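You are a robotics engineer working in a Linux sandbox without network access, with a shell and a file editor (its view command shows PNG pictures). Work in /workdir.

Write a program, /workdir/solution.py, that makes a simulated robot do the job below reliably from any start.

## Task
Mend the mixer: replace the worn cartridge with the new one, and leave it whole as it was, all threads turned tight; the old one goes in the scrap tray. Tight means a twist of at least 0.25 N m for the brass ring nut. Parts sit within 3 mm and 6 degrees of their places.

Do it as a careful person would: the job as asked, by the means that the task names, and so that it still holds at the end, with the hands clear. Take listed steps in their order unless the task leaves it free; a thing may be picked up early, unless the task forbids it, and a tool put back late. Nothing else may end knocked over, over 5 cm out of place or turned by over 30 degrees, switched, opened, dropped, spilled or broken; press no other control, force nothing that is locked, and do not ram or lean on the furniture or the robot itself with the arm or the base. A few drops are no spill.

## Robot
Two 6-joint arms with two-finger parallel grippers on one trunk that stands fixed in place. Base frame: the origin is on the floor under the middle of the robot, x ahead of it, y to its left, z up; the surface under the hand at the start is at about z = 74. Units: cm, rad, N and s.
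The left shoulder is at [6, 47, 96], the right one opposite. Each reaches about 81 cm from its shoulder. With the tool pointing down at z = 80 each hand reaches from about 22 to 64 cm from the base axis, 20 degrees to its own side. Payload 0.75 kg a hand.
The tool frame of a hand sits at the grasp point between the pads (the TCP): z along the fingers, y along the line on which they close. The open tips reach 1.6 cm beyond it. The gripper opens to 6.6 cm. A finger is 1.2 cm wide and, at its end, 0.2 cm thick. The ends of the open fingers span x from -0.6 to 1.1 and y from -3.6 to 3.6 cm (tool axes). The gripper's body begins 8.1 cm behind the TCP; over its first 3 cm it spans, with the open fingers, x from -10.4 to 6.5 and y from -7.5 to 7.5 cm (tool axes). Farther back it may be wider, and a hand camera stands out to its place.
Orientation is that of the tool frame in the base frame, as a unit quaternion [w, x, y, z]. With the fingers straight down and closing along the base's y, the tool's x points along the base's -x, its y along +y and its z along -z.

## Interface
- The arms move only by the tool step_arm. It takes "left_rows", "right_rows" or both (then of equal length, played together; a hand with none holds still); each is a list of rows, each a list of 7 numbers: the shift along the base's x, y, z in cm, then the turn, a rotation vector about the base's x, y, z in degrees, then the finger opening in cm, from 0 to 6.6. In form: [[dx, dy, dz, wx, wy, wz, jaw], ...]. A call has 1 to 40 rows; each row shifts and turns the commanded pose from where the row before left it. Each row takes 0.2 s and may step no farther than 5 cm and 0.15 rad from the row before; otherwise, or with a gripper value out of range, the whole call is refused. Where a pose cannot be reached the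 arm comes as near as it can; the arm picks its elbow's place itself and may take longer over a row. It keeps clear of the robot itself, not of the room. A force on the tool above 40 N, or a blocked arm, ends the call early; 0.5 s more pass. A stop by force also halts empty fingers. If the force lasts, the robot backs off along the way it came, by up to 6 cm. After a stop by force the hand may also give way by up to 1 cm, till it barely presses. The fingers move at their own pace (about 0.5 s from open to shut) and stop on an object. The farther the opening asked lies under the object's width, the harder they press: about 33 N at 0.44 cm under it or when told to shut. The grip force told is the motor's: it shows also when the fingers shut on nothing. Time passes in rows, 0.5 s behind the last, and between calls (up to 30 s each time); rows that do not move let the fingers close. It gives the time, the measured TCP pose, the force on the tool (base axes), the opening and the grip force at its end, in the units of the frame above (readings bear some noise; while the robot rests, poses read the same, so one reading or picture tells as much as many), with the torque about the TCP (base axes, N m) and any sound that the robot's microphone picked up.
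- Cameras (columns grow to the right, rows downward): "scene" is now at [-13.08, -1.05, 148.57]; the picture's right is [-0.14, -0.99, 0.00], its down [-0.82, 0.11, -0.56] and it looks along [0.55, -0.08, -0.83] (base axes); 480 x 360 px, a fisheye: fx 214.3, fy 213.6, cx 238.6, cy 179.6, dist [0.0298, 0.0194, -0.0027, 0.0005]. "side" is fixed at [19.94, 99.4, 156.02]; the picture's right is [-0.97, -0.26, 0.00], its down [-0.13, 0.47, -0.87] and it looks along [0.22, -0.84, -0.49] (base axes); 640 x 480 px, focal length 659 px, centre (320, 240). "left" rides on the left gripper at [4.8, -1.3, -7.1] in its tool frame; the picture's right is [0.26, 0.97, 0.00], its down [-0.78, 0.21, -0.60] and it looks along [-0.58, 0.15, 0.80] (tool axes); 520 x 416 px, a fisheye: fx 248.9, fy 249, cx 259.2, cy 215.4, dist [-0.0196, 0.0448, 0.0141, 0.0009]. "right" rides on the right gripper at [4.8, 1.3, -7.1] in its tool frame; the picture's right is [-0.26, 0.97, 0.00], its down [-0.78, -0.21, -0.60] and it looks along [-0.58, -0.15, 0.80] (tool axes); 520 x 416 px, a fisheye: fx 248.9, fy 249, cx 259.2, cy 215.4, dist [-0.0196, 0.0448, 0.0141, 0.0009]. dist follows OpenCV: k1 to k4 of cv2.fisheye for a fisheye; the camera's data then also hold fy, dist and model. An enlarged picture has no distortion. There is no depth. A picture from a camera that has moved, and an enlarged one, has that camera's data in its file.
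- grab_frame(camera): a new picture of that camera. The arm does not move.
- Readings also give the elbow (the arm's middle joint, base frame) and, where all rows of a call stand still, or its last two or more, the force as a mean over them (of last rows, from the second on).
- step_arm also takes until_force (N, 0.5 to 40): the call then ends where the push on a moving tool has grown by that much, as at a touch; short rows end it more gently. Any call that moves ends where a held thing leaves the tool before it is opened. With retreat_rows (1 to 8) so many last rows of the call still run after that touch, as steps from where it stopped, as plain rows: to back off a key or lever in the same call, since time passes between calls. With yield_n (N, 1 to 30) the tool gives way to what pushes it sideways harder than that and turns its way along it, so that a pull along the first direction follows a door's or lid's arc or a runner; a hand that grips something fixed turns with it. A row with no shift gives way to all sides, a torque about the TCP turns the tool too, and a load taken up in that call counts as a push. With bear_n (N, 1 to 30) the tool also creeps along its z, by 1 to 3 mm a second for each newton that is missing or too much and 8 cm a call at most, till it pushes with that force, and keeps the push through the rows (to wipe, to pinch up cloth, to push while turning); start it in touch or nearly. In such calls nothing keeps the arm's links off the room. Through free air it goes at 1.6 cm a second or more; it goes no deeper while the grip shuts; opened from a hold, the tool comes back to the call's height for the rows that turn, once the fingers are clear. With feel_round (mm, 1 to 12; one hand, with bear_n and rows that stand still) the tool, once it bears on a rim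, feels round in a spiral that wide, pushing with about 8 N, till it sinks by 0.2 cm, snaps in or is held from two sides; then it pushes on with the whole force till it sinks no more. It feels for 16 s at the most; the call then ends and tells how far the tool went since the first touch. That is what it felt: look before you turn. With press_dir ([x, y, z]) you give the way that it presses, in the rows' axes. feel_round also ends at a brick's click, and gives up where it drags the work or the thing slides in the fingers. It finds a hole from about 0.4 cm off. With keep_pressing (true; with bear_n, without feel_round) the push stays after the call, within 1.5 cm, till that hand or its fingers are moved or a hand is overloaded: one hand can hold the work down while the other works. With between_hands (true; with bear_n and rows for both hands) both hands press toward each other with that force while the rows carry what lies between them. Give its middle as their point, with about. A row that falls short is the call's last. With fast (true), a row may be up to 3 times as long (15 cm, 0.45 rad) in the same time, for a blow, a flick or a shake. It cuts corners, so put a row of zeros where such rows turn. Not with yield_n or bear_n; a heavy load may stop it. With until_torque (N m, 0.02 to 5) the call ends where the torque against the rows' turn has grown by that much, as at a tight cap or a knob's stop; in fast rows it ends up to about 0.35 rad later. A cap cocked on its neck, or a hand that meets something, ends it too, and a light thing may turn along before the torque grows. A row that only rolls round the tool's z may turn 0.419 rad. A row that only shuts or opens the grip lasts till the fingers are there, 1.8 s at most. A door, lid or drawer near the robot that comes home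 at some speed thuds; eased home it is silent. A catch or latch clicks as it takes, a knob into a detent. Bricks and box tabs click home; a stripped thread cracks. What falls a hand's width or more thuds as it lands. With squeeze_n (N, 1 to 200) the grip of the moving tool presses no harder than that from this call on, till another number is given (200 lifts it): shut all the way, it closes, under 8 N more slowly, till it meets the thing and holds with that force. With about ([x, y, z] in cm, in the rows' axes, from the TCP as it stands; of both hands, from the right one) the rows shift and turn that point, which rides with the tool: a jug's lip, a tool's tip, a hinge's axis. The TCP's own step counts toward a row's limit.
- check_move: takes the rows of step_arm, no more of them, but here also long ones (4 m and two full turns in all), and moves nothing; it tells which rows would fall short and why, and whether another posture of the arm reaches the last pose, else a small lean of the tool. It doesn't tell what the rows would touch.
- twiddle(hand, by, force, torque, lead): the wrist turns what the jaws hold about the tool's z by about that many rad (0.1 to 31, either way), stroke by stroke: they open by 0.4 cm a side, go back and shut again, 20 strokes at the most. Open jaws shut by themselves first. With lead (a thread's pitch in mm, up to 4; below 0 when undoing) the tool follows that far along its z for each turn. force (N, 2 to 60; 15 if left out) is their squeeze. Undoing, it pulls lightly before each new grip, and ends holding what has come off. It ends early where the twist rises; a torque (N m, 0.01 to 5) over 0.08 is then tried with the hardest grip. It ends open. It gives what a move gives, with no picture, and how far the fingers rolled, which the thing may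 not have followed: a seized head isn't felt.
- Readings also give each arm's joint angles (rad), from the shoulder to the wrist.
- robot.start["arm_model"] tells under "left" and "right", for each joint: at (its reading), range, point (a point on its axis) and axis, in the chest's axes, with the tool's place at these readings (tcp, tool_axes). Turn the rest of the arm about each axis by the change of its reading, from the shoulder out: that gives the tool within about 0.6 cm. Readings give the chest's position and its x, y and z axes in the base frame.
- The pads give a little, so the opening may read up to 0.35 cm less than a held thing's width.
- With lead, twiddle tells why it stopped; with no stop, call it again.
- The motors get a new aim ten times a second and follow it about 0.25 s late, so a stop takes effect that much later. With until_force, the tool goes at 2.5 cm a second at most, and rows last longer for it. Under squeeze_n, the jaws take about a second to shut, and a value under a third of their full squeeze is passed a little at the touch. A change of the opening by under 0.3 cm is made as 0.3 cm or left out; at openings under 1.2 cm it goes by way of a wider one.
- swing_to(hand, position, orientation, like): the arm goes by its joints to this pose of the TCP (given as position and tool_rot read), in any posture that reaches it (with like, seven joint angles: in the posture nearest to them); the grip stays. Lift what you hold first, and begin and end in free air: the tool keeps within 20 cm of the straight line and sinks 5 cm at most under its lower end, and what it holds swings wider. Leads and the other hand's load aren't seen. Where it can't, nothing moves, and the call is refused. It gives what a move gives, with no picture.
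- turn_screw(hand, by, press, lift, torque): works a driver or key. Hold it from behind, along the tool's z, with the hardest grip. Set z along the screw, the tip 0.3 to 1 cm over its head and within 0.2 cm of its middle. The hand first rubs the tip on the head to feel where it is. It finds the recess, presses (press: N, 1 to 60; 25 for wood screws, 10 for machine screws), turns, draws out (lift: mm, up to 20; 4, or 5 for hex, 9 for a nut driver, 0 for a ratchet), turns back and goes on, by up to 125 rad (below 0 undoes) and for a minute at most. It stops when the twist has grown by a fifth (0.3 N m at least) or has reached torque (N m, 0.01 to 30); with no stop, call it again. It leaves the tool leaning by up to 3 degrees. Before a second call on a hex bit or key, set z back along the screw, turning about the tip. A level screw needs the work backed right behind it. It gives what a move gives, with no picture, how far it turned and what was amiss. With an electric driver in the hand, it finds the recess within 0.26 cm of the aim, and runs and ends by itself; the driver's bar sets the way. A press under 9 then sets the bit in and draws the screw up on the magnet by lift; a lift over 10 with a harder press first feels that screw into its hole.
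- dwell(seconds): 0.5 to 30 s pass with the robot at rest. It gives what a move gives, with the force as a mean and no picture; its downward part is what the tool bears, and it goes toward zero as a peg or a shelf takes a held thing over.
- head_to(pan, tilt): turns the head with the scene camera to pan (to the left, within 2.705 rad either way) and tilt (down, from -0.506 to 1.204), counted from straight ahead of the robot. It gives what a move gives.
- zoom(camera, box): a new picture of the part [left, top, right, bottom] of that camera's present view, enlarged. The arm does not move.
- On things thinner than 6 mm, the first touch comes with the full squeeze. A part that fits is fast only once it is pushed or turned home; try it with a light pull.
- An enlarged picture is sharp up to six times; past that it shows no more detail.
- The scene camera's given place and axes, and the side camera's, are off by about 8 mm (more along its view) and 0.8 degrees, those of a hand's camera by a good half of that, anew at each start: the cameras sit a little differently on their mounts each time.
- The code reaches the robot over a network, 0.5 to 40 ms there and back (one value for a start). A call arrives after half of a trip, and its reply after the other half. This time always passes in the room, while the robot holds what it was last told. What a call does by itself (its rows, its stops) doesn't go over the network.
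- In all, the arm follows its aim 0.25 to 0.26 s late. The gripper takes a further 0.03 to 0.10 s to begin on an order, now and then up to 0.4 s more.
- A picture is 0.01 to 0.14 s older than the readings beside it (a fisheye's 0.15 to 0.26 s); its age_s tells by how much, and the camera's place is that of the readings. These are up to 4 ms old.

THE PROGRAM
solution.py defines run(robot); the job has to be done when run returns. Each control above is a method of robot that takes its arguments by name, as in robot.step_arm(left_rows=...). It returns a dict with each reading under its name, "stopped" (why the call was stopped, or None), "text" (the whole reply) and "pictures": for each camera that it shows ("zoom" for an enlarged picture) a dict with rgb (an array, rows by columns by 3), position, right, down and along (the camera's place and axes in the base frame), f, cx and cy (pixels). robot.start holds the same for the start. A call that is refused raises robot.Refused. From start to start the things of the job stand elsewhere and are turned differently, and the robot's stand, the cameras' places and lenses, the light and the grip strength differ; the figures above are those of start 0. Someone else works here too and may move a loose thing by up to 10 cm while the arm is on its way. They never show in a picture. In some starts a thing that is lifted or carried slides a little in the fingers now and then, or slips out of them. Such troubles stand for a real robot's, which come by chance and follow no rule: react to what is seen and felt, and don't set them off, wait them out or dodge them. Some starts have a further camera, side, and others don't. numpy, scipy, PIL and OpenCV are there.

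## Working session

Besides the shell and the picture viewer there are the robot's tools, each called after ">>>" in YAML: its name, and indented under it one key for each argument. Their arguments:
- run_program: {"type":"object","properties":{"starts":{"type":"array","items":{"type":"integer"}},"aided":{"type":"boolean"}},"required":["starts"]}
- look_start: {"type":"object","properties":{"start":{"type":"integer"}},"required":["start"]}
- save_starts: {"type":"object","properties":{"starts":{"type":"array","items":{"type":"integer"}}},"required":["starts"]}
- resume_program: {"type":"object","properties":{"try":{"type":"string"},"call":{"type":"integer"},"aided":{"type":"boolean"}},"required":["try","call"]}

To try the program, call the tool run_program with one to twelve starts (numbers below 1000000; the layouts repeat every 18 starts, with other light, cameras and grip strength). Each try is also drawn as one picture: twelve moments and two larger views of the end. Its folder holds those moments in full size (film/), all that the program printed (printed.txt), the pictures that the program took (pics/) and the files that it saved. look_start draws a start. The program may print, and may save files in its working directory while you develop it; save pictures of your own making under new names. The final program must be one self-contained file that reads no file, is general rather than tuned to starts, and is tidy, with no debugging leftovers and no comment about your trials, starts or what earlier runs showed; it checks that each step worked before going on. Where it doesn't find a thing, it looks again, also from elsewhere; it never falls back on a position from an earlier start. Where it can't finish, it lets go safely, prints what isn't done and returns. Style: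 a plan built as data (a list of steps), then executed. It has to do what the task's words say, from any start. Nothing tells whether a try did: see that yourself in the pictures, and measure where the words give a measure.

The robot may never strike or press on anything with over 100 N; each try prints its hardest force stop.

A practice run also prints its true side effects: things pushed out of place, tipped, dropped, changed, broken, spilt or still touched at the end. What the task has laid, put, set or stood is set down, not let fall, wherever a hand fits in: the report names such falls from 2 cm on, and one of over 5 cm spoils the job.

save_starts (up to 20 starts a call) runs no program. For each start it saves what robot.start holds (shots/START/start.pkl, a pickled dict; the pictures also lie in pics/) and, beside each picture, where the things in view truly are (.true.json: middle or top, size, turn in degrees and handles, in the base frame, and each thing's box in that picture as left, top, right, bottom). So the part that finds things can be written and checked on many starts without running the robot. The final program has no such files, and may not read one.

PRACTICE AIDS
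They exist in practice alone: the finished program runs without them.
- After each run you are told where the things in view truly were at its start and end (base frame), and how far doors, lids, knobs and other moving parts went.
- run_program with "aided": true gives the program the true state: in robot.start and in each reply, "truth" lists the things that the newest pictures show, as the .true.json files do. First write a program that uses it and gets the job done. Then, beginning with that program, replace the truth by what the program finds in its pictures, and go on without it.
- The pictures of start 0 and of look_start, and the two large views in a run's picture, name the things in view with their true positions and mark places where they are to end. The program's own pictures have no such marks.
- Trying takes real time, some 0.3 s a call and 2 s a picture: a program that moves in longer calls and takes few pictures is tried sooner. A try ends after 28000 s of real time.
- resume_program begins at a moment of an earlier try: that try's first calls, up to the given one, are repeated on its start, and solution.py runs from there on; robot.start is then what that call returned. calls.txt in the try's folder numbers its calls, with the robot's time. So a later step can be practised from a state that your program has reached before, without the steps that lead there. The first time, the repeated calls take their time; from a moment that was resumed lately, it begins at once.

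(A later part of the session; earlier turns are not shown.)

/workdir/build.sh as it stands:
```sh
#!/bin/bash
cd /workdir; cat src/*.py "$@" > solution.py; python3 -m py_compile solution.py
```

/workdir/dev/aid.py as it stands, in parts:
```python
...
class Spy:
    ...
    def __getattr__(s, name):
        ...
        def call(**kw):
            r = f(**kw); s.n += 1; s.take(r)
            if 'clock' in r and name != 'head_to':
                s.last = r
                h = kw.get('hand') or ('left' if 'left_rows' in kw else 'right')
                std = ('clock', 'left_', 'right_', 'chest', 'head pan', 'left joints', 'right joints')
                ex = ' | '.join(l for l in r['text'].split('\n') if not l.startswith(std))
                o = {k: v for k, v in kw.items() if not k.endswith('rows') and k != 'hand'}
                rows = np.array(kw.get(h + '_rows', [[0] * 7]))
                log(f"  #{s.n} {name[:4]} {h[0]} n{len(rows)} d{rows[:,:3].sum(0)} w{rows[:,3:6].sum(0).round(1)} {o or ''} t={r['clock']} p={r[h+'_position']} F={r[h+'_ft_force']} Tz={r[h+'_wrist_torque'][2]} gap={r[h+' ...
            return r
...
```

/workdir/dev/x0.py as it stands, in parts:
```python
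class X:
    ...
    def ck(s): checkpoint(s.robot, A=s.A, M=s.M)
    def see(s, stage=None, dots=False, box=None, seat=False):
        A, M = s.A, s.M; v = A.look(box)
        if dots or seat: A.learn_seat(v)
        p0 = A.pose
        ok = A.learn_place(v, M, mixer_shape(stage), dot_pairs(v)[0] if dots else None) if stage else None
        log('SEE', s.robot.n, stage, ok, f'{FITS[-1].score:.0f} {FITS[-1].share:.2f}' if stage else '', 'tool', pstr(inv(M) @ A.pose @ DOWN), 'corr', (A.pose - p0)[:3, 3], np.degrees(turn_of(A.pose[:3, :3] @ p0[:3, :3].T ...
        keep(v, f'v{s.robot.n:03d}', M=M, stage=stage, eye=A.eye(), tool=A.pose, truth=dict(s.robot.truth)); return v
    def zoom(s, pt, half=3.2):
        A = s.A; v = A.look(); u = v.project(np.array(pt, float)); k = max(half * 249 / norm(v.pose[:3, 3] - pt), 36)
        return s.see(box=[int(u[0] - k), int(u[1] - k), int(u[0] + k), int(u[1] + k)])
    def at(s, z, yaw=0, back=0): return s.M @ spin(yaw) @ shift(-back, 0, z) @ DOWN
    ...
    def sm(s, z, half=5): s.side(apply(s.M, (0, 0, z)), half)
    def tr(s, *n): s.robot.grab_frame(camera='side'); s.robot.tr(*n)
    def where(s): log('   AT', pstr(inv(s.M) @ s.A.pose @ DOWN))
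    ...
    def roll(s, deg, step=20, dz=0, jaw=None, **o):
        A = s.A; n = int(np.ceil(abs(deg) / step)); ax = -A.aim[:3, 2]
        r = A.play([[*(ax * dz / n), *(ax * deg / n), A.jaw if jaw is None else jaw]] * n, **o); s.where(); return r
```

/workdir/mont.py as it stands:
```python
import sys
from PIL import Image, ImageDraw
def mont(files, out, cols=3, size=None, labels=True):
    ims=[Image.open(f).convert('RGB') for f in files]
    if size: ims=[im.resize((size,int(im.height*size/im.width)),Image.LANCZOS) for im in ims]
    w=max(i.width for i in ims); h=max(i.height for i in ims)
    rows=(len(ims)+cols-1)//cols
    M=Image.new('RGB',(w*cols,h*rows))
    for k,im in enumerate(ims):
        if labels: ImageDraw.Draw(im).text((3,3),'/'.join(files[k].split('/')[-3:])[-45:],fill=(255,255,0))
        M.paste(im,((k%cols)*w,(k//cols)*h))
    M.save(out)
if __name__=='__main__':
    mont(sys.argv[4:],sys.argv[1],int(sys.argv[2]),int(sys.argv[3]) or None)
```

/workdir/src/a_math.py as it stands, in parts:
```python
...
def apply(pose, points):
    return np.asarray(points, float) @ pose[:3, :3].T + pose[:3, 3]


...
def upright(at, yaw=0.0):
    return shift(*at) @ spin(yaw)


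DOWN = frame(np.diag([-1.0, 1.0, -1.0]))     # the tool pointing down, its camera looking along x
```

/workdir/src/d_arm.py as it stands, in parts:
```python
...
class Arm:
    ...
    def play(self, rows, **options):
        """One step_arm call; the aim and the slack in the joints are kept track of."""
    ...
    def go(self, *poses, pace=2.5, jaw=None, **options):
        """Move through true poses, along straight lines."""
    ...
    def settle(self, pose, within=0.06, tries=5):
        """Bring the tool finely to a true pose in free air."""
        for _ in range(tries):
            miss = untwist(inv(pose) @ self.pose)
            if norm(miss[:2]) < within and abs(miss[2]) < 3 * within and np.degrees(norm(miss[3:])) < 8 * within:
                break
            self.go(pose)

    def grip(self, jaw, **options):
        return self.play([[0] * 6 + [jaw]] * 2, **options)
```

```bash
cd /workdir; cut -c1-230 runs/010_start4/log.txt; python3 mont.py /tmp/m.png 5 400 runs/010_start4/v*.png runs/010_start4/s[01]*.png
```

```text
  #45 step r n5 d[0. 0. 0.] w[  5.2  -1.1 -89.8]  t=45.2 p=[42.04, -12.15, 87.52] F=[8.7, 8.2, -4.4] Tz=0.01 gap=6.58 gf=0.1  
   AT [ 0.24 -0.19 13.6 ] z[-0.5  0.1] yaw -49.9
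  #46 step r n2 d[0. 0. 0.] w[0. 0. 0.]  t=46.3 p=[42.05, -12.16, 87.53] F=[7.8, 7.6, 0.1] Tz=-0.01 gap=5.08 gf=32.9  
   AT [ 0.26 -0.19 13.61] z[-0.5  0.1] yaw -50.1
  #47 step r n3 d[-0.    0.    0.03] w[-3.5  0.7 59.9]  t=47.9 p=[43.58, -12.74, 88.06] F=[9.6, 4.4, -10.7] Tz=-0.4 gap=4.58 gf=32.6  heard: pop
   AT [ 1.84  0.27 14.14] z[-0.8 -1.4] yaw 5.8
      TRUE dome cover [41.9, -12.0, 87.6] [5.2, 5.2, 4.0] yaw -112.0 tilt 2 [85.5, 89.7]
  #49 step r n3 d[-0.    0.    0.03] w[-3.5  0.7 59.9]  t=49.2 p=[43.37, -10.87, 88.64] F=[20.5, 20.2, -16.4] Tz=-0.26 gap=4.58 gf=32.2  
   AT [ 0.56  1.61 14.72] z[-0.8 -4.3] yaw 68.2
      TRUE dome cover [41.9, -12.1, 88.1] [5.2, 5.2, 4.0] yaw -48.0 tilt 2 [86.0, 90.2]
  #51 step r n3 d[-0.    0.    0.03] w[-3.5  0.7 59.9]  t=50.4 p=[41.63, -10.01, 88.71] F=[7.9, 12.3, -8.5] Tz=0.22 gap=4.58 gf=32.5  
   AT [-1.37  1.24 14.8 ] z[-0.2 -2.5] yaw 132.0
      TRUE dome cover [41.9, -12.1, 88.2] [5.2, 5.2, 4.0] yaw 16.0 tilt 2 [86.1, 90.4]
SEE 54 None None  tool [-1.37  1.24 14.8 ] z[-0.2 -2.5] yaw 132.0 corr [0. 0. 0.] [0. 0. 0.]
CHECKPOINT 54
  #55 step r n2 d[0. 0. 0.] w[0. 0. 0.]  t=52.2 p=[42.22, -11.98, 88.39] F=[7.5, 5.3, 0.2] Tz=0.03 gap=6.58 gf=0.1  
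  #56 step r n9 d[0. 0. 0.] w[  10.4   -2.2 -179.7]  t=54.5 p=[42.07, -12.14, 87.7] F=[12.6, 12.4, -1.6] Tz=-0.03 gap=6.58 gf=0.0  
   AT [ 0.26 -0.17 13.78] z[-0.5  0.1] yaw -50.1
      TRUE dome cover [42.0, -12.0, 87.3] [5.2, 5.2, 4.0] yaw 13.0 tilt 0 [85.3, 89.3]
  #58 step r n2 d[0. 0. 0.] w[0. 0. 0.]  t=56.2 p=[42.04, -12.17, 87.73] F=[2.7, 2.2, 0.6] Tz=0.05 gap=5.05 gf=32.2  
   AT [ 0.25 -0.21 13.81] z[-0.6  0.1] yaw -50.2
  #59 step r n3 d[-0.    0.    0.03] w[-3.5  0.7 59.9]  t=57.3 p=[42.26, -12.02, 87.83] F=[11.8, 11.9, -0.3] Tz=-0.08 gap=5.05 gf=32.6  
   AT [ 0.34  0.04 13.92] z[-0.4 -0.6] yaw 9.0
      TRUE dome cover [42.0, -12.1, 87.5] [5.2, 5.2, 4.0] yaw 72.0 tilt 1 [85.4, 89.5]
  #61 step r n3 d[-0.    0.    0.03] w[-3.5  0.7 59.9]  t=58.4 p=[42.2, -11.66, 88.22] F=[1.8, 2.4, -7.2] Tz=0.02 gap=5.02 gf=33.0  
   AT [ 0.07  0.29 14.31] z[-0.2 -0.9] yaw 69.2
      TRUE dome cover [41.9, -12.1, 87.9] [5.2, 5.2, 4.0] yaw 133.0 tilt 0 [85.8, 89.9]
  #63 step r n3 d[-0.    0.    0.03] w[-3.5  0.7 59.9]  t=59.5 p=[41.96, -11.56, 88.37] F=[7.6, 9.5, -1.5] Tz=-0.08 gap=5.02 gf=33.2  
   AT [-0.18  0.22 14.46] z[-0.1 -0.5] yaw 129.5
      TRUE dome cover [42.0, -12.1, 88.0] [5.2, 5.2, 4.0] yaw -167.0 tilt 1 [86.0, 90.1]
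SEE 66 None None  tool [-0.18  0.22 14.46] z[-0.1 -0.5] yaw 129.5 corr [0. 0. 0.] [0. 0. 0.]
CHECKPOINT 66
  #67 step r n2 d[0. 0. 0.] w[0. 0. 0.]  t=61.3 p=[41.89, -11.97, 88.39] F=[-2.4, -2.3, -1.4] Tz=-0.01 gap=6.61 gf=0.0  
  #68 step r n9 d[0. 0. 0.] w[  10.4   -2.2 -179.7]  t=63.6 p=[41.95, -12.21, 87.76] F=[1.8, 1.4, -4.7] Tz=-0.02 gap=6.61 gf=0.1  
   AT [ 0.2  -0.29 13.84] z[-0.5  0.3] yaw -50.1
      TRUE dome cover [42.0, -12.0, 87.3] [5.2, 5.2, 4.0] yaw -166.0 tilt 0 [85.3, 89.3]
  #70 step r n2 d[0. 0. 0.] w[0. 0. 0.]  t=65.2 p=[42.0, -12.24, 87.8] F=[9.8, 10.4, -0.2] Tz=0.05 gap=5.02 gf=32.6  
   AT [ 0.26 -0.29 13.88] z[-0.7  0.2] yaw -50.2
  #71 step r n3 d[-0.    0.    0.03] w[-3.5  0.7 59.9]  t=66.4 p=[42.34, -12.07, 87.95] F=[8.5, 10.0, -0.6] Tz=-0.07 gap=5.02 gf=33.0  
   AT [ 0.44  0.05 14.03] z[-0.6 -0.7] yaw 8.6
      TRUE dome cover [42.0, -12.1, 87.5] [5.2, 5.2, 4.0] yaw -107.0 tilt 1 [85.5, 89.5]
  #73 step r n3 d[-0.    0.    0.03] w[-3.5  0.7 59.9]  t=67.6 p=[42.28, -11.62, 88.18] F=[5.6, 5.3, -9.3] Tz=-0.04 gap=5.02 gf=32.5  
   AT [ 0.12  0.37 14.27] z[-0.1 -1.4] yaw 69.2
      TRUE dome cover [42.0, -12.1, 87.8] [5.2, 5.2, 4.0] yaw -46.0 tilt 1 [85.7, 89.8]
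  #75 step r n3 d[-0.    0.    0.03] w[-3.5  0.7 59.9]  t=68.7 p=[41.9, -11.45, 88.51] F=[2.9, 4.3, -3.4] Tz=-0.06 gap=5.02 gf=32.6  
   AT [-0.3   0.27 14.6 ] z[-0.1 -0.6] yaw 129.7
      TRUE dome cover [42.0, -12.1, 88.1] [5.2, 5.2, 4.0] yaw 14.0 tilt 1 [86.0, 90.2]
SEE 78 None None  tool [-0.3   0.27 14.6 ] z[-0.1 -0.6] yaw 129.7 corr [0. 0. 0.] [0. 0. 0.]
CHECKPOINT 78
  #79 step r n2 d[0. 0. 0.] w[0. 0. 0.]  t=70.5 p=[41.85, -11.88, 88.5] F=[-0.5, 1.1, -0.5] Tz=-0.04 gap=6.61 gf=0.2  
  #80 step r n9 d[0. 0. 0.] w[  10.4   -2.2 -179.7]  t=72.8 p=[41.95, -12.05, 87.97] F=[6.3, 5.8, -2.1] Tz=-0.08 gap=6.61 gf=0.2  
   AT [ 0.11 -0.17 14.06] z[-0.3 -0. ] yaw -49.8
      TRUE dome cover [42.0, -12.0, 87.3] [5.2, 5.2, 4.0] yaw 15.0 tilt 0 [85.3, 89.3]
  #82 step r n2 d[0. 0. 0.] w[0. 0. 0.]  t=73.9 p=[42.03, -12.09, 87.99] F=[5.6, 4.8, 0.3] Tz=0.03 gap=5.02 gf=32.9  
   AT [ 0.19 -0.15 14.08] z[-0.5 -0. ] yaw -50.0
  #83 step r n3 d[-0.    0.    0.03] w[-3.5  0.7 59.9]  t=75.0 p=[42.19, -11.98, 88.06] F=[5.6, 5.2, -1.1] Tz=-0.07 gap=5.02 gf=32.5  
   AT [ 0.26  0.03 14.15] z[-0.3 -0.7] yaw 9.2
      TRUE dome cover [42.0, -12.1, 87.4] [5.2, 5.2, 4.0] yaw 74.0 tilt 1 [85.4, 89.4]
  #85 step r n3 d[-0.    0.    0.03] w[-3.5  0.7 59.9]  t=76.2 p=[42.18, -11.75, 88.46] F=[9.7, 9.7, -2.2] Tz=-0.06 gap=5.02 gf=32.7  
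   AT [ 0.11  0.2  14.55] z[-0.  -0.9] yaw 69.3
      TRUE dome cover [42.0, -12.1, 87.8] [5.2, 5.2, 4.0] yaw 135.0 tilt 1 [85.8, 89.8]
  #87 step r n3 d[-0.    0.    0.03] w[-3.5  0.7 59.9]  t=77.4 p=[42.01, -11.63, 88.69] F=[4.6, 5.1, -1.6] Tz=-0.09 gap=5.02 gf=33.2  
   AT [-0.1   0.19 14.78] z[-0.  -0.5] yaw 129.5
      TRUE dome cover [42.0, -12.1, 88.0] [5.2, 5.2, 4.0] yaw -165.0 tilt 1 [86.0, 90.1]
SEE 90 None None  tool [-0.1   0.19 14.78] z[-0.  -0.5] yaw 129.5 corr [0. 0. 0.] [0. 0. 0.]
CHECKPOINT 90
  #91 step r n2 d[0. 0. 0.] w[0. 0. 0.]  t=79.2 p=[41.85, -11.94, 88.71] F=[-3.7, -4.6, -0.8] Tz=-0.04 gap=6.61 gf=0.0  
  #92 step r n9 d[0. 0. 0.] w[  10.4   -2.2 -179.7]  t=81.5 p=[42.03, -12.09, 88.16] F=[11.6, 12.1, -0.9] Tz=-0.04 gap=6.61 gf=0.0  
   AT [ 0.19 -0.16 14.25] z[-0.5 -0. ] yaw -49.8
      TRUE dome cover [42.0, -12.0, 87.3] [5.2, 5.2, 4.0] yaw -165.0 tilt 0 [85.3, 89.3]
  #94 step r n2 d[0. 0. 0.] w[0. 0. 0.]  t=83.1 p=[42.02, -12.1, 88.17] F=[6.5, 7.3, -0.2] Tz=0.0 gap=5.02 gf=32.7  
   AT [ 0.19 -0.17 14.26] z[-0.5 -0. ] yaw -50.0
  #95 step r n3 d[-0.    0.    0.03] w[-3.5  0.7 59.9]  t=84.3 p=[42.22, -11.99, 88.19] F=[4.4, 3.9, -1.0] Tz=-0.08 gap=5.02 gf=33.1  
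   AT [ 0.29  0.04 14.28] z[-0.4 -0.7] yaw 9.1
      TRUE dome cover [42.0, -12.1, 87.4] [5.2, 5.2, 4.0] yaw -106.0 tilt 1 [85.3, 89.4]
  #97 step r n3 d[-0.    0.    0.03] w[-3.5  0.7 59.9]  t=85.6 p=[42.2, -11.72, 88.57] F=[5.2, 5.0, -5.8] Tz=-0.14 gap=5.02 gf=33.4  
   AT [ 0.11  0.24 14.67] z[ 0.1 -0.9] yaw 69.2
      TRUE dome cover [42.0, -12.1, 87.7] [5.2, 5.2, 4.0] yaw -45.0 tilt 1 [85.7, 89.8]
  #99 step r n3 d[-0.    0.    0.03] w[-3.5  0.7 59.9]  t=86.8 p=[41.98, -11.57, 88.79] F=[5.2, 7.1, -1.1] Tz=-0.08 gap=5.02 gf=33.0  
   AT [-0.16  0.22 14.89] z[-0.  -0.5] yaw 129.9
      TRUE dome cover [42.0, -12.1, 88.0] [5.2, 5.2, 4.0] yaw 15.0 tilt 1 [85.9, 90.0]
SEE 102 None None  tool [-0.16  0.22 14.89] z[-0.  -0.5] yaw 129.9 corr [0. 0. 0.] [0. 0. 0.]
CHECKPOINT 102
  #103 step r n2 d[0. 0. 0.] w[0. 0. 0.]  t=88.5 p=[41.92, -11.96, 88.78] F=[-2.0, -1.5, -1.8] Tz=-0.06 gap=6.61 gf=0.1  
  #104 step r n9 d[0. 0. 0.] w[  10.4   -2.2 -179.7]  t=90.8 p=[41.99, -12.14, 88.21] F=[6.0, 5.8, -1.6] Tz=-0.01 gap=6.61 gf=0.1  
   AT [ 0.19 -0.22 14.3 ] z[-0.3  0.1] yaw -49.7
      TRUE dome cover [42.0, -12.0, 87.3] [5.2, 5.2, 4.0] yaw 16.0 tilt 0 [85.3, 89.3]
```

View /tmp/m.png

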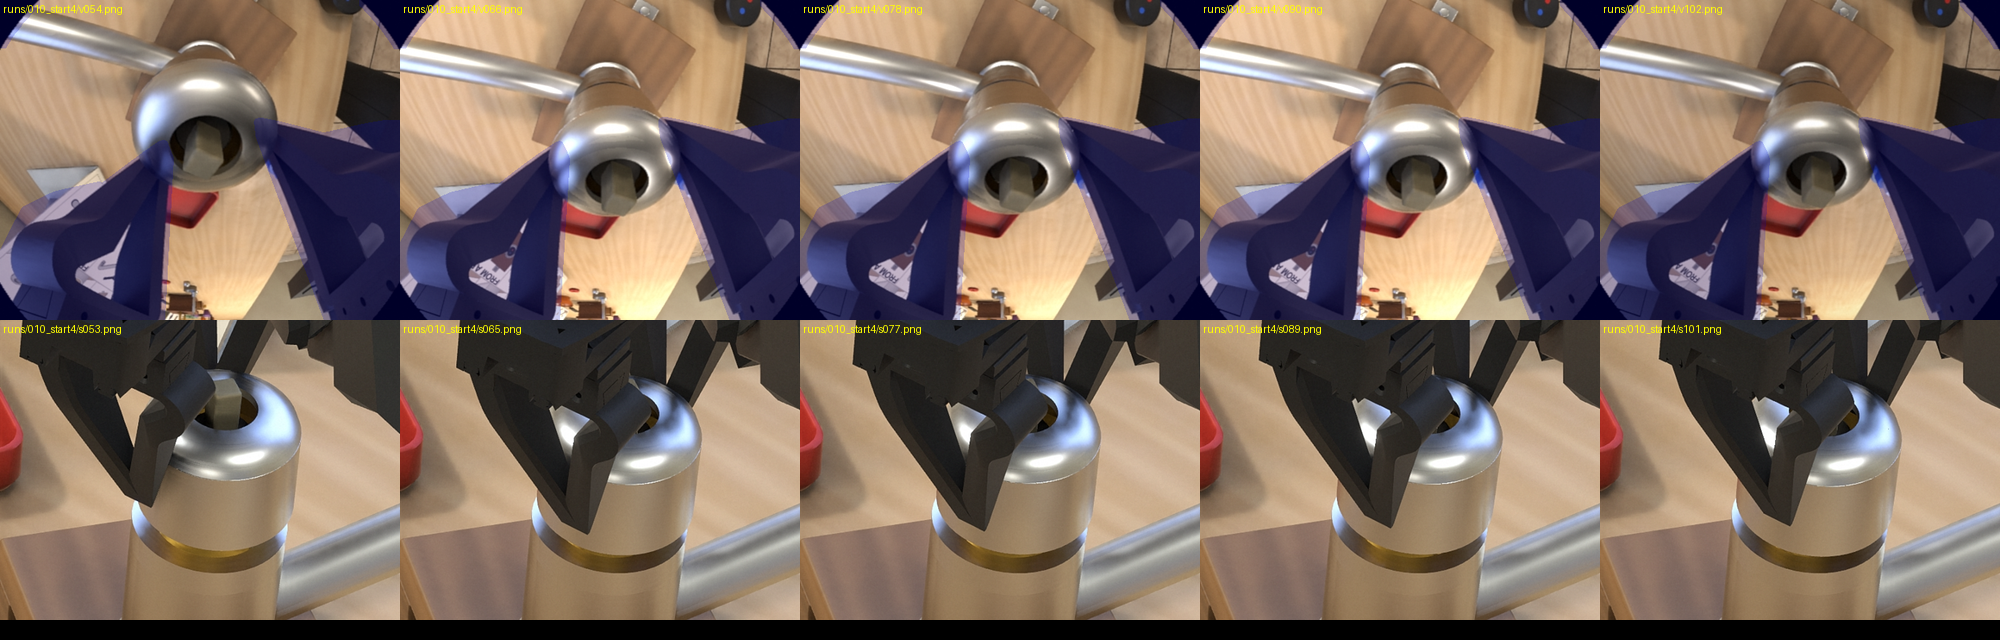

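```bash
cd /workdir
cat > dev/e6.py <<'E'
def run(robot):
    x = X(robot, '/workdir/runs/009_start4/ck44.pkl'); A = x.A; at = x.at
    A.grip(0); x.where(); x.see('dome'); x.tr('dome')
    for i in range(4):
        A.play([[0, 0, .25, 0, 0, 0, 0]] * 2); x.where(); x.tr('dome', 'nut')
    A.go(at(21, 40), pace=.5); x.see(); x.sm(16); x.tr('dome', 'nut', 'worn')
    P = lambda z: upright((27.5, -11, 74 + z), 5) @ DOWN
    A.go(P(21), P(5)); x.see(); x.tr('dome')
    A.go(P(1.0), pace=.3, until_force=6); x.where(); x.tr('dome')
    A.grip(6.6); x.tr('dome'); A.go(P(9), pace=1); x.see(); x.zoom(np.array([27.5, -11, 77.]), 4); x.tr('dome')
    A.go(P(22), at(22, 40, 6)); x.see('nut'); x.zoom(apply(x.M, (0, 0, 14))); x.sm(14, 4)
    A.go(at(22, 40)); x.see('nut'); x.zoom(apply(x.M, (0, 0, 14)))
    A.go(at(19, 40)); x.see('nut'); x.zoom(apply(x.M, (0, 0, 14)))
    A.go(at(14, 40), pace=1); A.settle(at(14, 40)); x.see('nut'); x.sm(14, 4); x.tr('nut', 'worn'); x.ck()
E
./build.sh dev/aid.py dev/x0.py dev/e6.py
```

```text
(no output)
```

>>> resume_program:
  try: "runs/009_start4"
  call: 44
  aided: true

```text
start 4: the program ran to its end; ended at 79 s after 48 calls; force stops 0; side effects: none; picture: runs/011_start4/film.png
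truly, at the start (base frame, cm): new cartridge middle [33.8, 0.0, 77.4], turned -139.0 degrees; dome cover middle [42.0, -12.0, 87.2], turned -125.0 degrees; mixer lever middle [44.6, -13.8, 91.4], turned -125.0 degrees; scrap tray top [48.1, 7.8, 74.4], turned -122.0 degrees; scrap tray middle [48.1, 7.8, 75.2], turned -122.0 degrees
truly, at the end (base frame, cm): new cartridge middle [33.8, 0.0, 77.4], turned -139.0 degrees; brass ring nut middle [42.0, -12.0, 87.2], turned -125.0 degrees; dome cover middle [27.7, -10.9, 76.0], turned -124.0 degrees; mixer lever middle [29.8, -21.4, 75.9], turned -125.0 degrees; worn cartridge middle [42.0, -12.0, 87.6], turned -125.0 degrees; scrap tray top [48.1, 7.8, 74.4], turned -122.0 degrees; scrap tray middle [48.1, 7.8, 75.2], turned -122.0 degrees; fork grid middle [63.5, -40.5, 75.3], turned 0.0 degrees; tap leaflet middle [70.8, 20.3, 87.3], turned -93.0 degrees
```

```bash
cd /workdir; sed -i "s/ {r\['stopped'\] or ''} {ex}/ {ex[:150]}/" dev/aid.py; cut -c1-200 runs/011_start4/log.txt; python3 mont.py /tmp/m.png 4 480 runs/011_start4/v*.png runs/011_start4/s[01]*.png
```

```text
  #45 step r n2 d[0. 0. 0.] w[0. 0. 0.]  t=45.3 p=[41.85, -11.8, 87.5] F=[2.6, 4.5, -5.0] Tz=-0.01 gap=5.05 gf=33.6  
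   AT [-0.12 -0.02 13.59] z[0.3 0.2] yaw 40.0
SEE 46 dome True 52 0.51 tool [-0.12 -0.02 13.6 ] z[0.3 0.2] yaw 40.1 corr [-0. -0.  0.] [-0.05 -0.01  0.09]
      TRUE dome cover [42.0, -12.0, 87.2] [5.2, 5.2, 4.0] yaw -125.0 tilt 0 [85.2, 89.2]
  #48 step r n2 d[0.  0.  0.5] w[0. 0. 0.]  t=46.7 p=[41.79, -11.88, 87.85] F=[10.9, 11.8, -5.0] Tz=-0.09 gap=5.02 gf=32.9  heard: pop
   AT [-0.13 -0.13 13.95] z[0.2 0.4] yaw 40.3
      TRUE dome cover [41.9, -12.1, 87.5] [5.2, 5.2, 4.0] yaw -124.0 tilt 0 [85.5, 89.6]
      TRUE brass ring nut [42.0, -12.0, 87.2] [4.5, 4.4, 2.0] yaw -125.0 tilt 0 [86.2, 88.2]
  #50 step r n2 d[0.  0.  0.5] w[0. 0. 0.]  t=47.6 p=[41.79, -11.89, 87.96] F=[5.8, 7.3, -11.2] Tz=-0.04 gap=5.02 gf=32.8  
   AT [-0.12 -0.14 14.06] z[0.1 0.5] yaw 40.3
      TRUE dome cover [42.0, -12.1, 87.7] [5.2, 5.2, 4.0] yaw -124.0 tilt 0 [85.6, 89.7]
      TRUE brass ring nut [42.0, -12.0, 87.2] [4.5, 4.4, 2.0] yaw -125.0 tilt 0 [86.2, 88.2]
  #52 step r n2 d[0.  0.  0.5] w[0. 0. 0.]  t=48.6 p=[41.79, -11.9, 88.45] F=[5.2, 6.7, -11.7] Tz=-0.01 gap=5.02 gf=32.9  
   AT [-0.12 -0.16 14.55] z[0.2 0.6] yaw 40.2
      TRUE dome cover [42.0, -12.1, 88.1] [5.2, 5.2, 4.0] yaw -124.0 tilt 0 [86.1, 90.2]
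      TRUE brass ring nut [42.0, -12.0, 87.2] [4.5, 4.4, 2.0] yaw -125.0 tilt 0 [86.2, 88.2]
  #54 step r n2 d[0.  0.  0.5] w[0. 0. 0.]  t=49.5 p=[41.82, -11.9, 89.01] F=[5.1, 4.4, -10.8] Tz=-0.03 gap=5.02 gf=32.7  
   AT [-0.1  -0.15 15.11] z[0.2 0.7] yaw 40.3
      TRUE dome cover [42.0, -12.1, 88.7] [5.2, 5.2, 4.0] yaw -124.0 tilt 0 [86.7, 90.7]
      TRUE brass ring nut [42.0, -12.0, 87.2] [4.5, 4.4, 2.0] yaw -125.0 tilt 0 [86.2, 88.2]
  #56 step r n13 d[ 0.14 -0.02  6.01] w[ 0.4 -0.6 -0.8]  t=52.7 p=[41.99, -11.93, 95.02] F=[0.5, 2.2, -7.0] Tz=0.02 gap=5.02 gf=32.9  
SEE 57 None None  tool [ 0.01 -0.17 21.15] z[0.2 0.6] yaw 39.9 corr [0. 0. 0.] [0. 0. 0.]
      TRUE dome cover [42.1, -12.1, 94.8] [5.2, 5.2, 4.0] yaw -124.0 tilt 0 [92.7, 96.8]
      TRUE worn cartridge [42.0, -12.0, 87.6] [3.0, 3.6, 6.8] yaw -125.0 tilt 0 [84.2, 91.0]
      TRUE brass ring nut [42.0, -12.0, 87.2] [4.5, 4.4, 2.0] yaw -125.0 tilt 0 [86.2, 88.2]
  #60 step r n16 d[-14.64   1.61 -17.28] w[0.6 1.1 1.9]  t=57.1 p=[27.75, -10.37, 79.88] F=[2.6, 1.7, 3.6] Tz=-0.01 gap=5.02 gf=32.8  
SEE 61 None None  tool [-12.17  -7.27   5.86] z[ 0.  -1.1] yaw 40.0 corr [0. 0. 0.] [0. 0. 0.]
      TRUE dome cover [28.0, -10.7, 79.5] [5.2, 5.2, 4.0] yaw -124.0 tilt 1 [77.5, 81.6]
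  #63 step r n16 d[-0.33  0.19 -4.66] w[-0.4  0.6  0.1] {'until_force': 6} t=60.8 p=[27.44, -10.58, 76.28] F=[3.8, 4.3, -0.4] Tz=-0.04 gap=5.02 gf=32.8 stopped in row 14 (right hand): the force on the
   AT [-12.25  -7.58   2.22] z[-0.1 -0.3] yaw 39.9
      TRUE dome cover [27.7, -10.9, 76.0] [5.2, 5.2, 4.0] yaw -124.0 tilt 0 [74.0, 78.0]
  #65 step r n2 d[0. 0. 0.] w[0. 0. 0.]  t=61.9 p=[27.3, -10.7, 76.27] F=[-0.6, -0.1, -1.2] Tz=0.12 gap=6.61 gf=0.1  
      TRUE dome cover [27.7, -10.9, 76.0] [5.2, 5.2, 4.0] yaw -124.0 tilt 0 [74.0, 78.0]
  #67 step r n9 d[0.25 0.47 7.31] w[ 0.5 -0.5 -0.6]  t=64.3 p=[27.39, -10.61, 82.51] F=[0.4, -0.1, -7.5] Tz=0.12 gap=6.61 gf=0.1  
SEE 68 None None  tool [-12.37  -7.72   8.53] z[0.1 0.7] yaw 39.9 corr [0. 0. 0.] [0. 0. 0.]
SEE 70 None None  tool [-12.37  -7.72   8.53] z[0.1 0.7] yaw 39.9 corr [0. 0. 0.] [0. 0. 0.]
      TRUE dome cover [27.7, -10.9, 76.0] [5.2, 5.2, 4.0] yaw -124.0 tilt 0 [74.0, 78.0]
  #72 step r n11 d[ 8.69 -1.98 12.47] w[-1.3 -0.1 -0.9]  t=67.7 p=[36.06, -12.09, 96.04] F=[-9.4, -10.8, -3.4] Tz=0.02 gap=6.61 gf=0.0  
SEE 73 nut True 85 0.53 tool [-5.07 -3.78 22.18] z[0.7 0. ] yaw 40.5 corr [-0.31  0.31  0.01] [0.28 0.55 0.56]
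SEE 75 None None  tool [-5.07 -3.78 22.18] z[0.7 0. ] yaw 40.5 corr [0. 0. 0.] [0. 0. 0.]
  #77 step r n3 d[ 6.32  0.   -0.1 ] w[-0.7 -0.5 -0.8]  t=70.1 p=[42.46, -12.03, 95.83] F=[-12.5, -12.9, -4.2] Tz=0.0 gap=6.61 gf=0.1  
SEE 78 nut True 95 0.59 tool [ 0.35  0.04 21.87] z[-0.3 -0. ] yaw 39.8 corr [ 0.23 -0.16 -0.07] [-0.24 -0.47 -0.19]
SEE 80 None None  tool [ 0.35  0.04 21.87] z[-0.3 -0. ] yaw 39.8 corr [0. 0. 0.] [0. 0. 0.]
  #81 step r n2 d[-0.58  0.25 -3.25] w[0.2 0.8 0.6]  t=71.9 p=[42.09, -11.73, 93.13] F=[2.2, 2.2, 4.7] Tz=0.02 gap=6.61 gf=0.0  
SEE 82 nut True 92 0.60 tool [ 0.04  0.1  19.43] z[-0.5  0. ] yaw 40.3 corr [ 0.12 -0.09  0.28] [-0.04 -0.38  0.12]
SEE 84 None None  tool [ 0.04  0.1  19.43] z[-0.5  0. ] yaw 40.3 corr [0. 0. 0.] [0. 0. 0.]
  #85 step r n7 d[-0.26 -0.21 -5.61] w[0.2 0.7 0. ]  t=74.7 p=[41.66, -11.84, 87.52] F=[2.9, 1.5, 4.4] Tz=0.01 gap=6.61 gf=0.0  
  #86 step r n1 d[ 0.34 -0.05  0.33] w[-0.1 -0.5 -0.1]  t=75.7 p=[41.78, -11.99, 87.34] F=[-5.7, -5.1, 1.4] Tz=-0.03 gap=6.61 gf=0.1  
  #87 step r n1 d[0.22 0.29 1.16] w[ 1.2 -1.3 -0.2]  t=76.4 p=[41.98, -11.79, 87.37] F=[11.7, 11.9, -2.8] Tz=-0.01 gap=6.61 gf=0.0  
  #88 step r n1 d[-0.1  -0.07  0.35] w[-0.   0.1 -0.1]  t=77.1 p=[41.94, -11.94, 87.44] F=[4.0, 3.4, -6.3] Tz=-0.03 gap=6.61 gf=0.1  
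  #89 step r n1 d[-0.12  0.15  0.29] w[0.4 0.  0.3]  t=77.8 p=[41.92, -11.84, 87.84] F=[9.4, 8.1, -4.3] Tz=0.01 gap=6.61 gf=0.1  
SEE 90 nut True 75 0.53 tool [-0.04 -0.07 13.89] z[ 0.2 -0.1] yaw 39.8 corr [-0.1  -0.05 -0.23] [-0.04  0.3  -0.14]
      TRUE worn cartridge [42.0, -12.0, 87.6] [3.0, 3.6, 6.8] yaw -125.0 tilt 0 [84.2, 91.0]
      TRUE brass ring nut [42.0, -12.0, 87.2] [4.5, 4.4, 2.0] yaw -125.0 tilt 0 [86.2, 88.2]
CHECKPOINT 92
```

View /tmp/m.png

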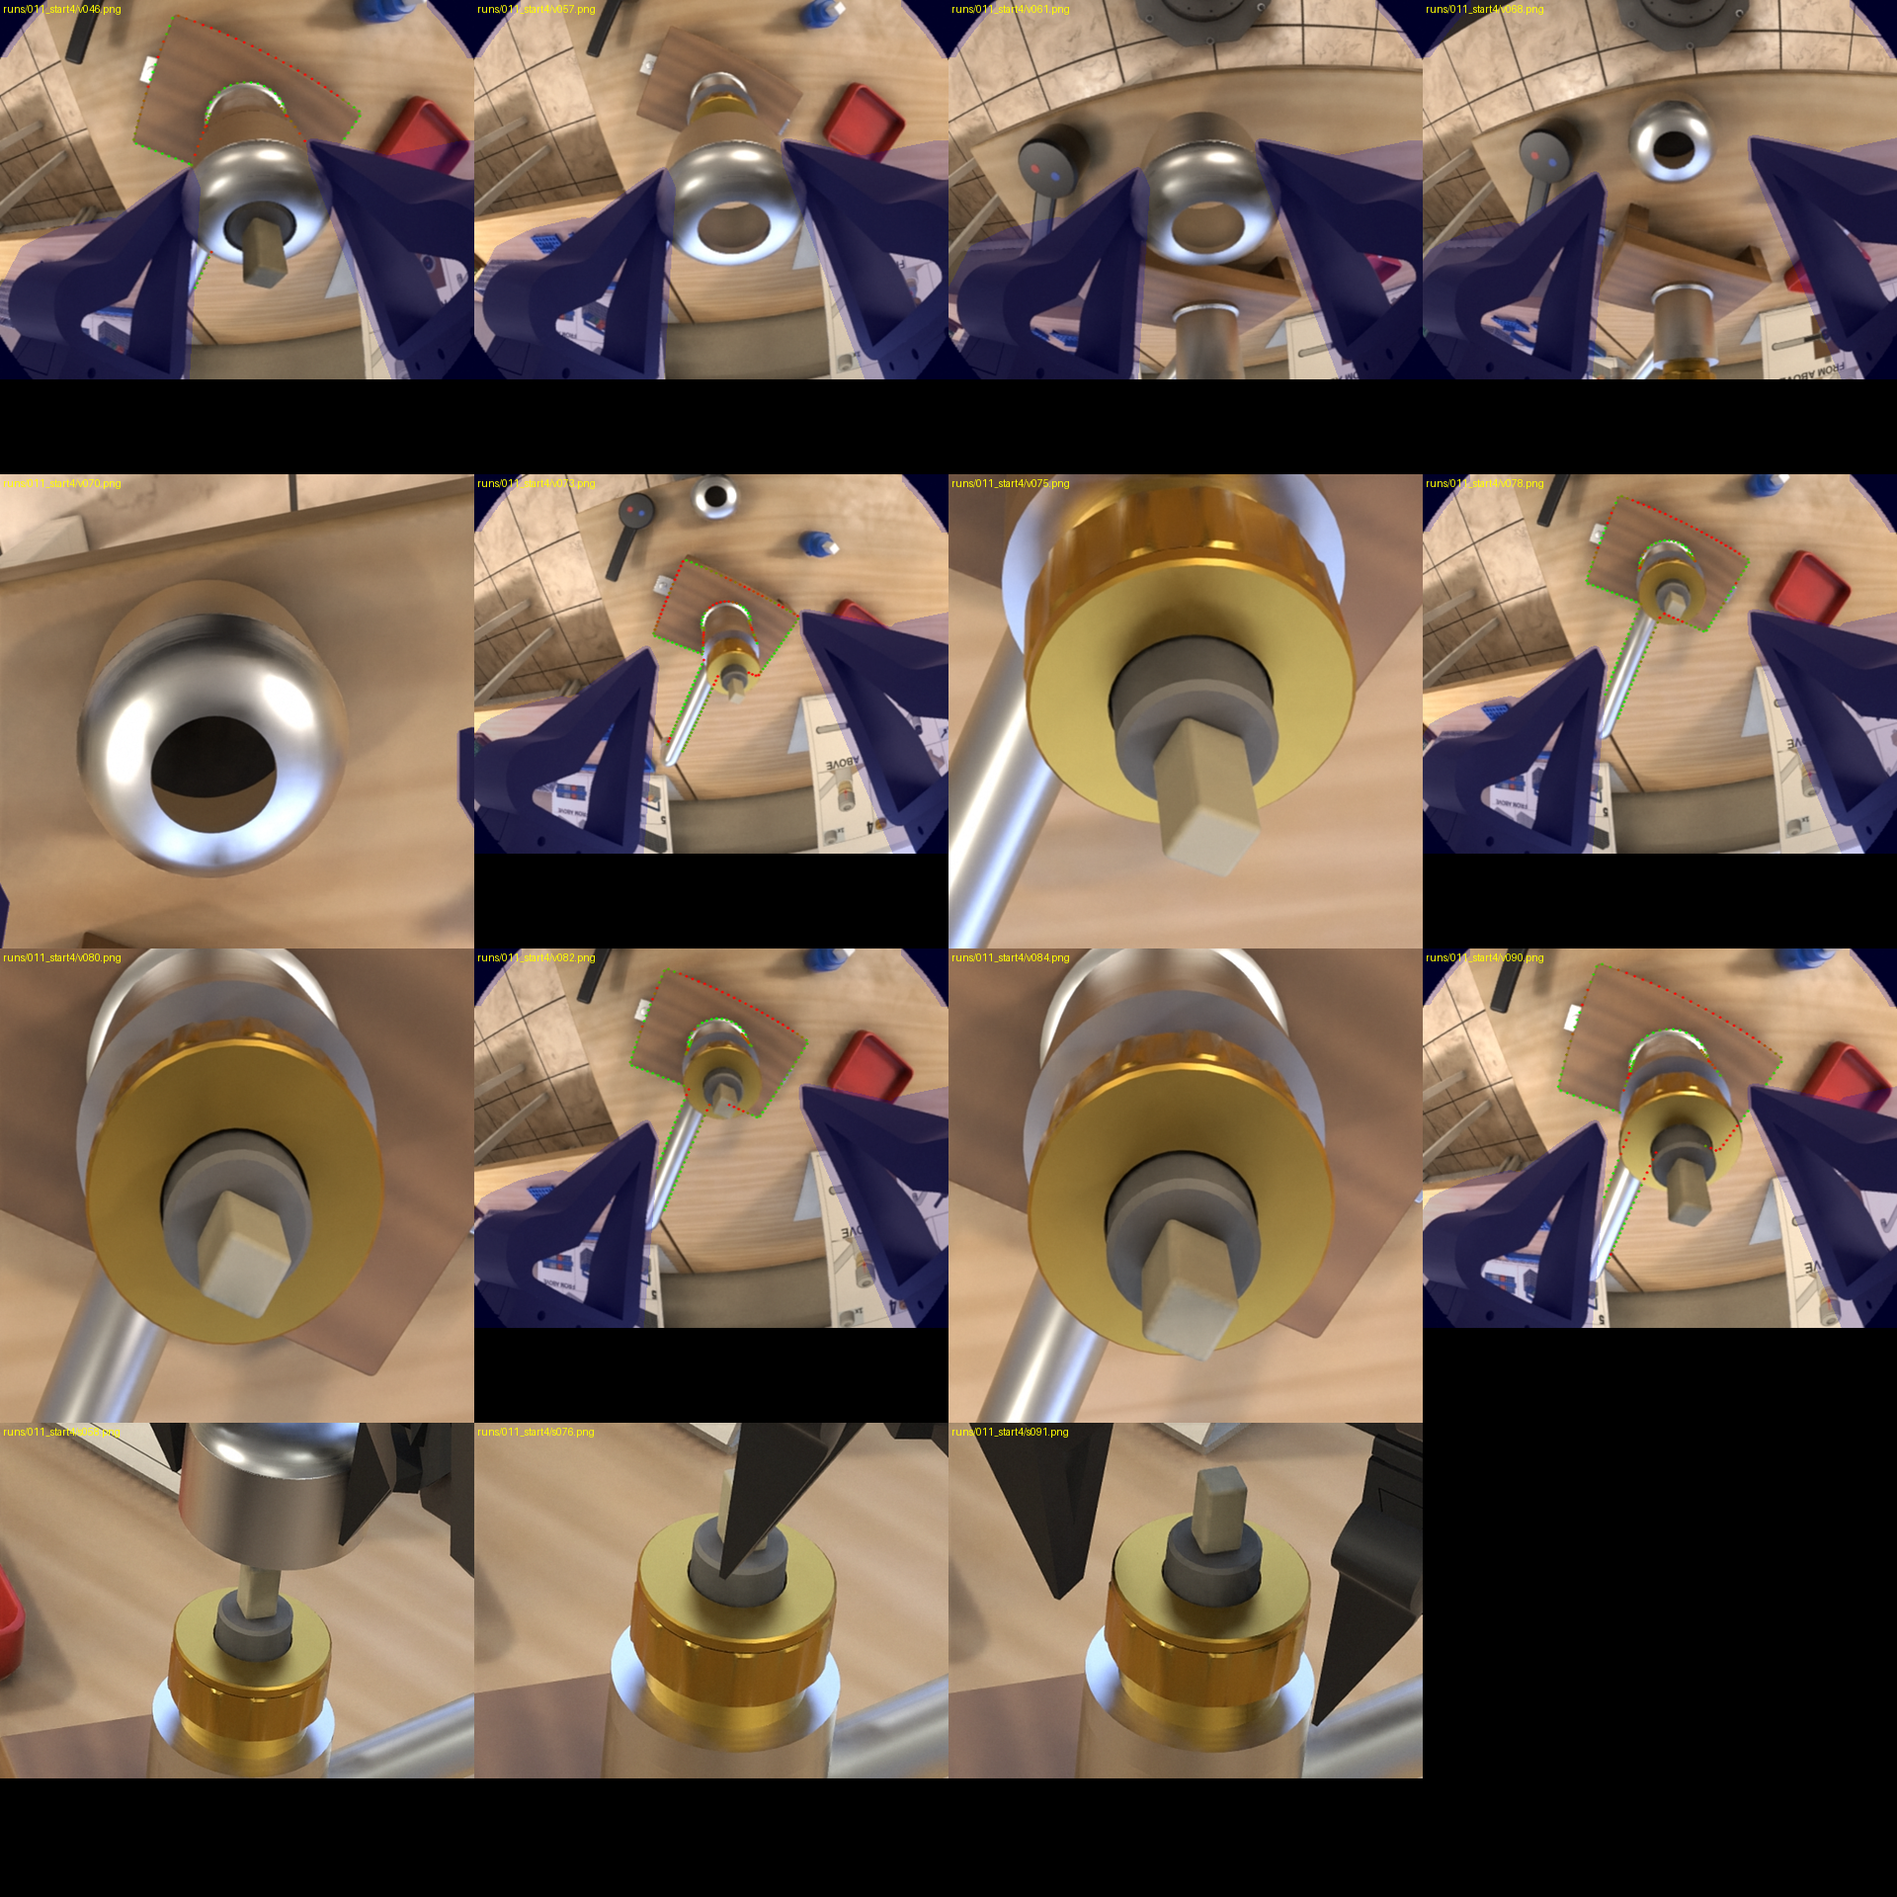

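```bash
cd /workdir
cat > dev/e6.py <<'E'
def run(robot):
    x = X(robot, '/workdir/runs/011_start4/ck92.pkl'); A = x.A; at = x.at
    x.roll(-120)
    for i in range(5):
        A.grip(0); x.where()
        for j in range(4):
            x.roll(60, dz=0.03, step=10 if i + j == 0 else 20); x.tr('nut')
        x.sm(14, 4); x.see()
        x.ck()
        A.grip(6.0); x.roll(-240); x.tr('nut')
E
./build.sh dev/aid.py dev/x0.py dev/e6.py
```

```text
(no output)
```

>>> resume_program:
  try: "runs/011_start4"
  call: 92
  aided: true

```text
start 4: the program ran to its end; ended at 135 s after 71 calls; force stops 0; side effects: none; picture: runs/012_start4/film.png
truly, at the start (base frame, cm): new cartridge middle [33.8, 0.0, 77.4], turned -139.0 degrees; dome cover middle [42.0, -12.0, 87.2], turned -125.0 degrees; mixer lever middle [44.6, -13.8, 91.4], turned -125.0 degrees; scrap tray top [48.1, 7.8, 74.4], turned -122.0 degrees; scrap tray middle [48.1, 7.8, 75.2], turned -122.0 degrees
truly, at the end (base frame, cm): new cartridge middle [33.8, 0.0, 77.4], turned -139.0 degrees; brass ring nut middle [42.0, -12.0, 87.6], turned -13.0 degrees; dome cover middle [27.6, -11.1, 76.0], turned -122.0 degrees; mixer lever middle [29.8, -21.4, 75.9], turned -125.0 degrees; worn cartridge middle [42.0, -12.0, 87.6], turned -125.0 degrees; scrap tray top [48.1, 7.8, 74.4], turned -122.0 degrees; scrap tray middle [48.1, 7.8, 75.2], turned -122.0 degrees; fork grid middle [63.5, -40.5, 75.3], turned 0.0 degrees; tap leaflet middle [70.8, 20.3, 87.3], turned -93.0 degrees
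```

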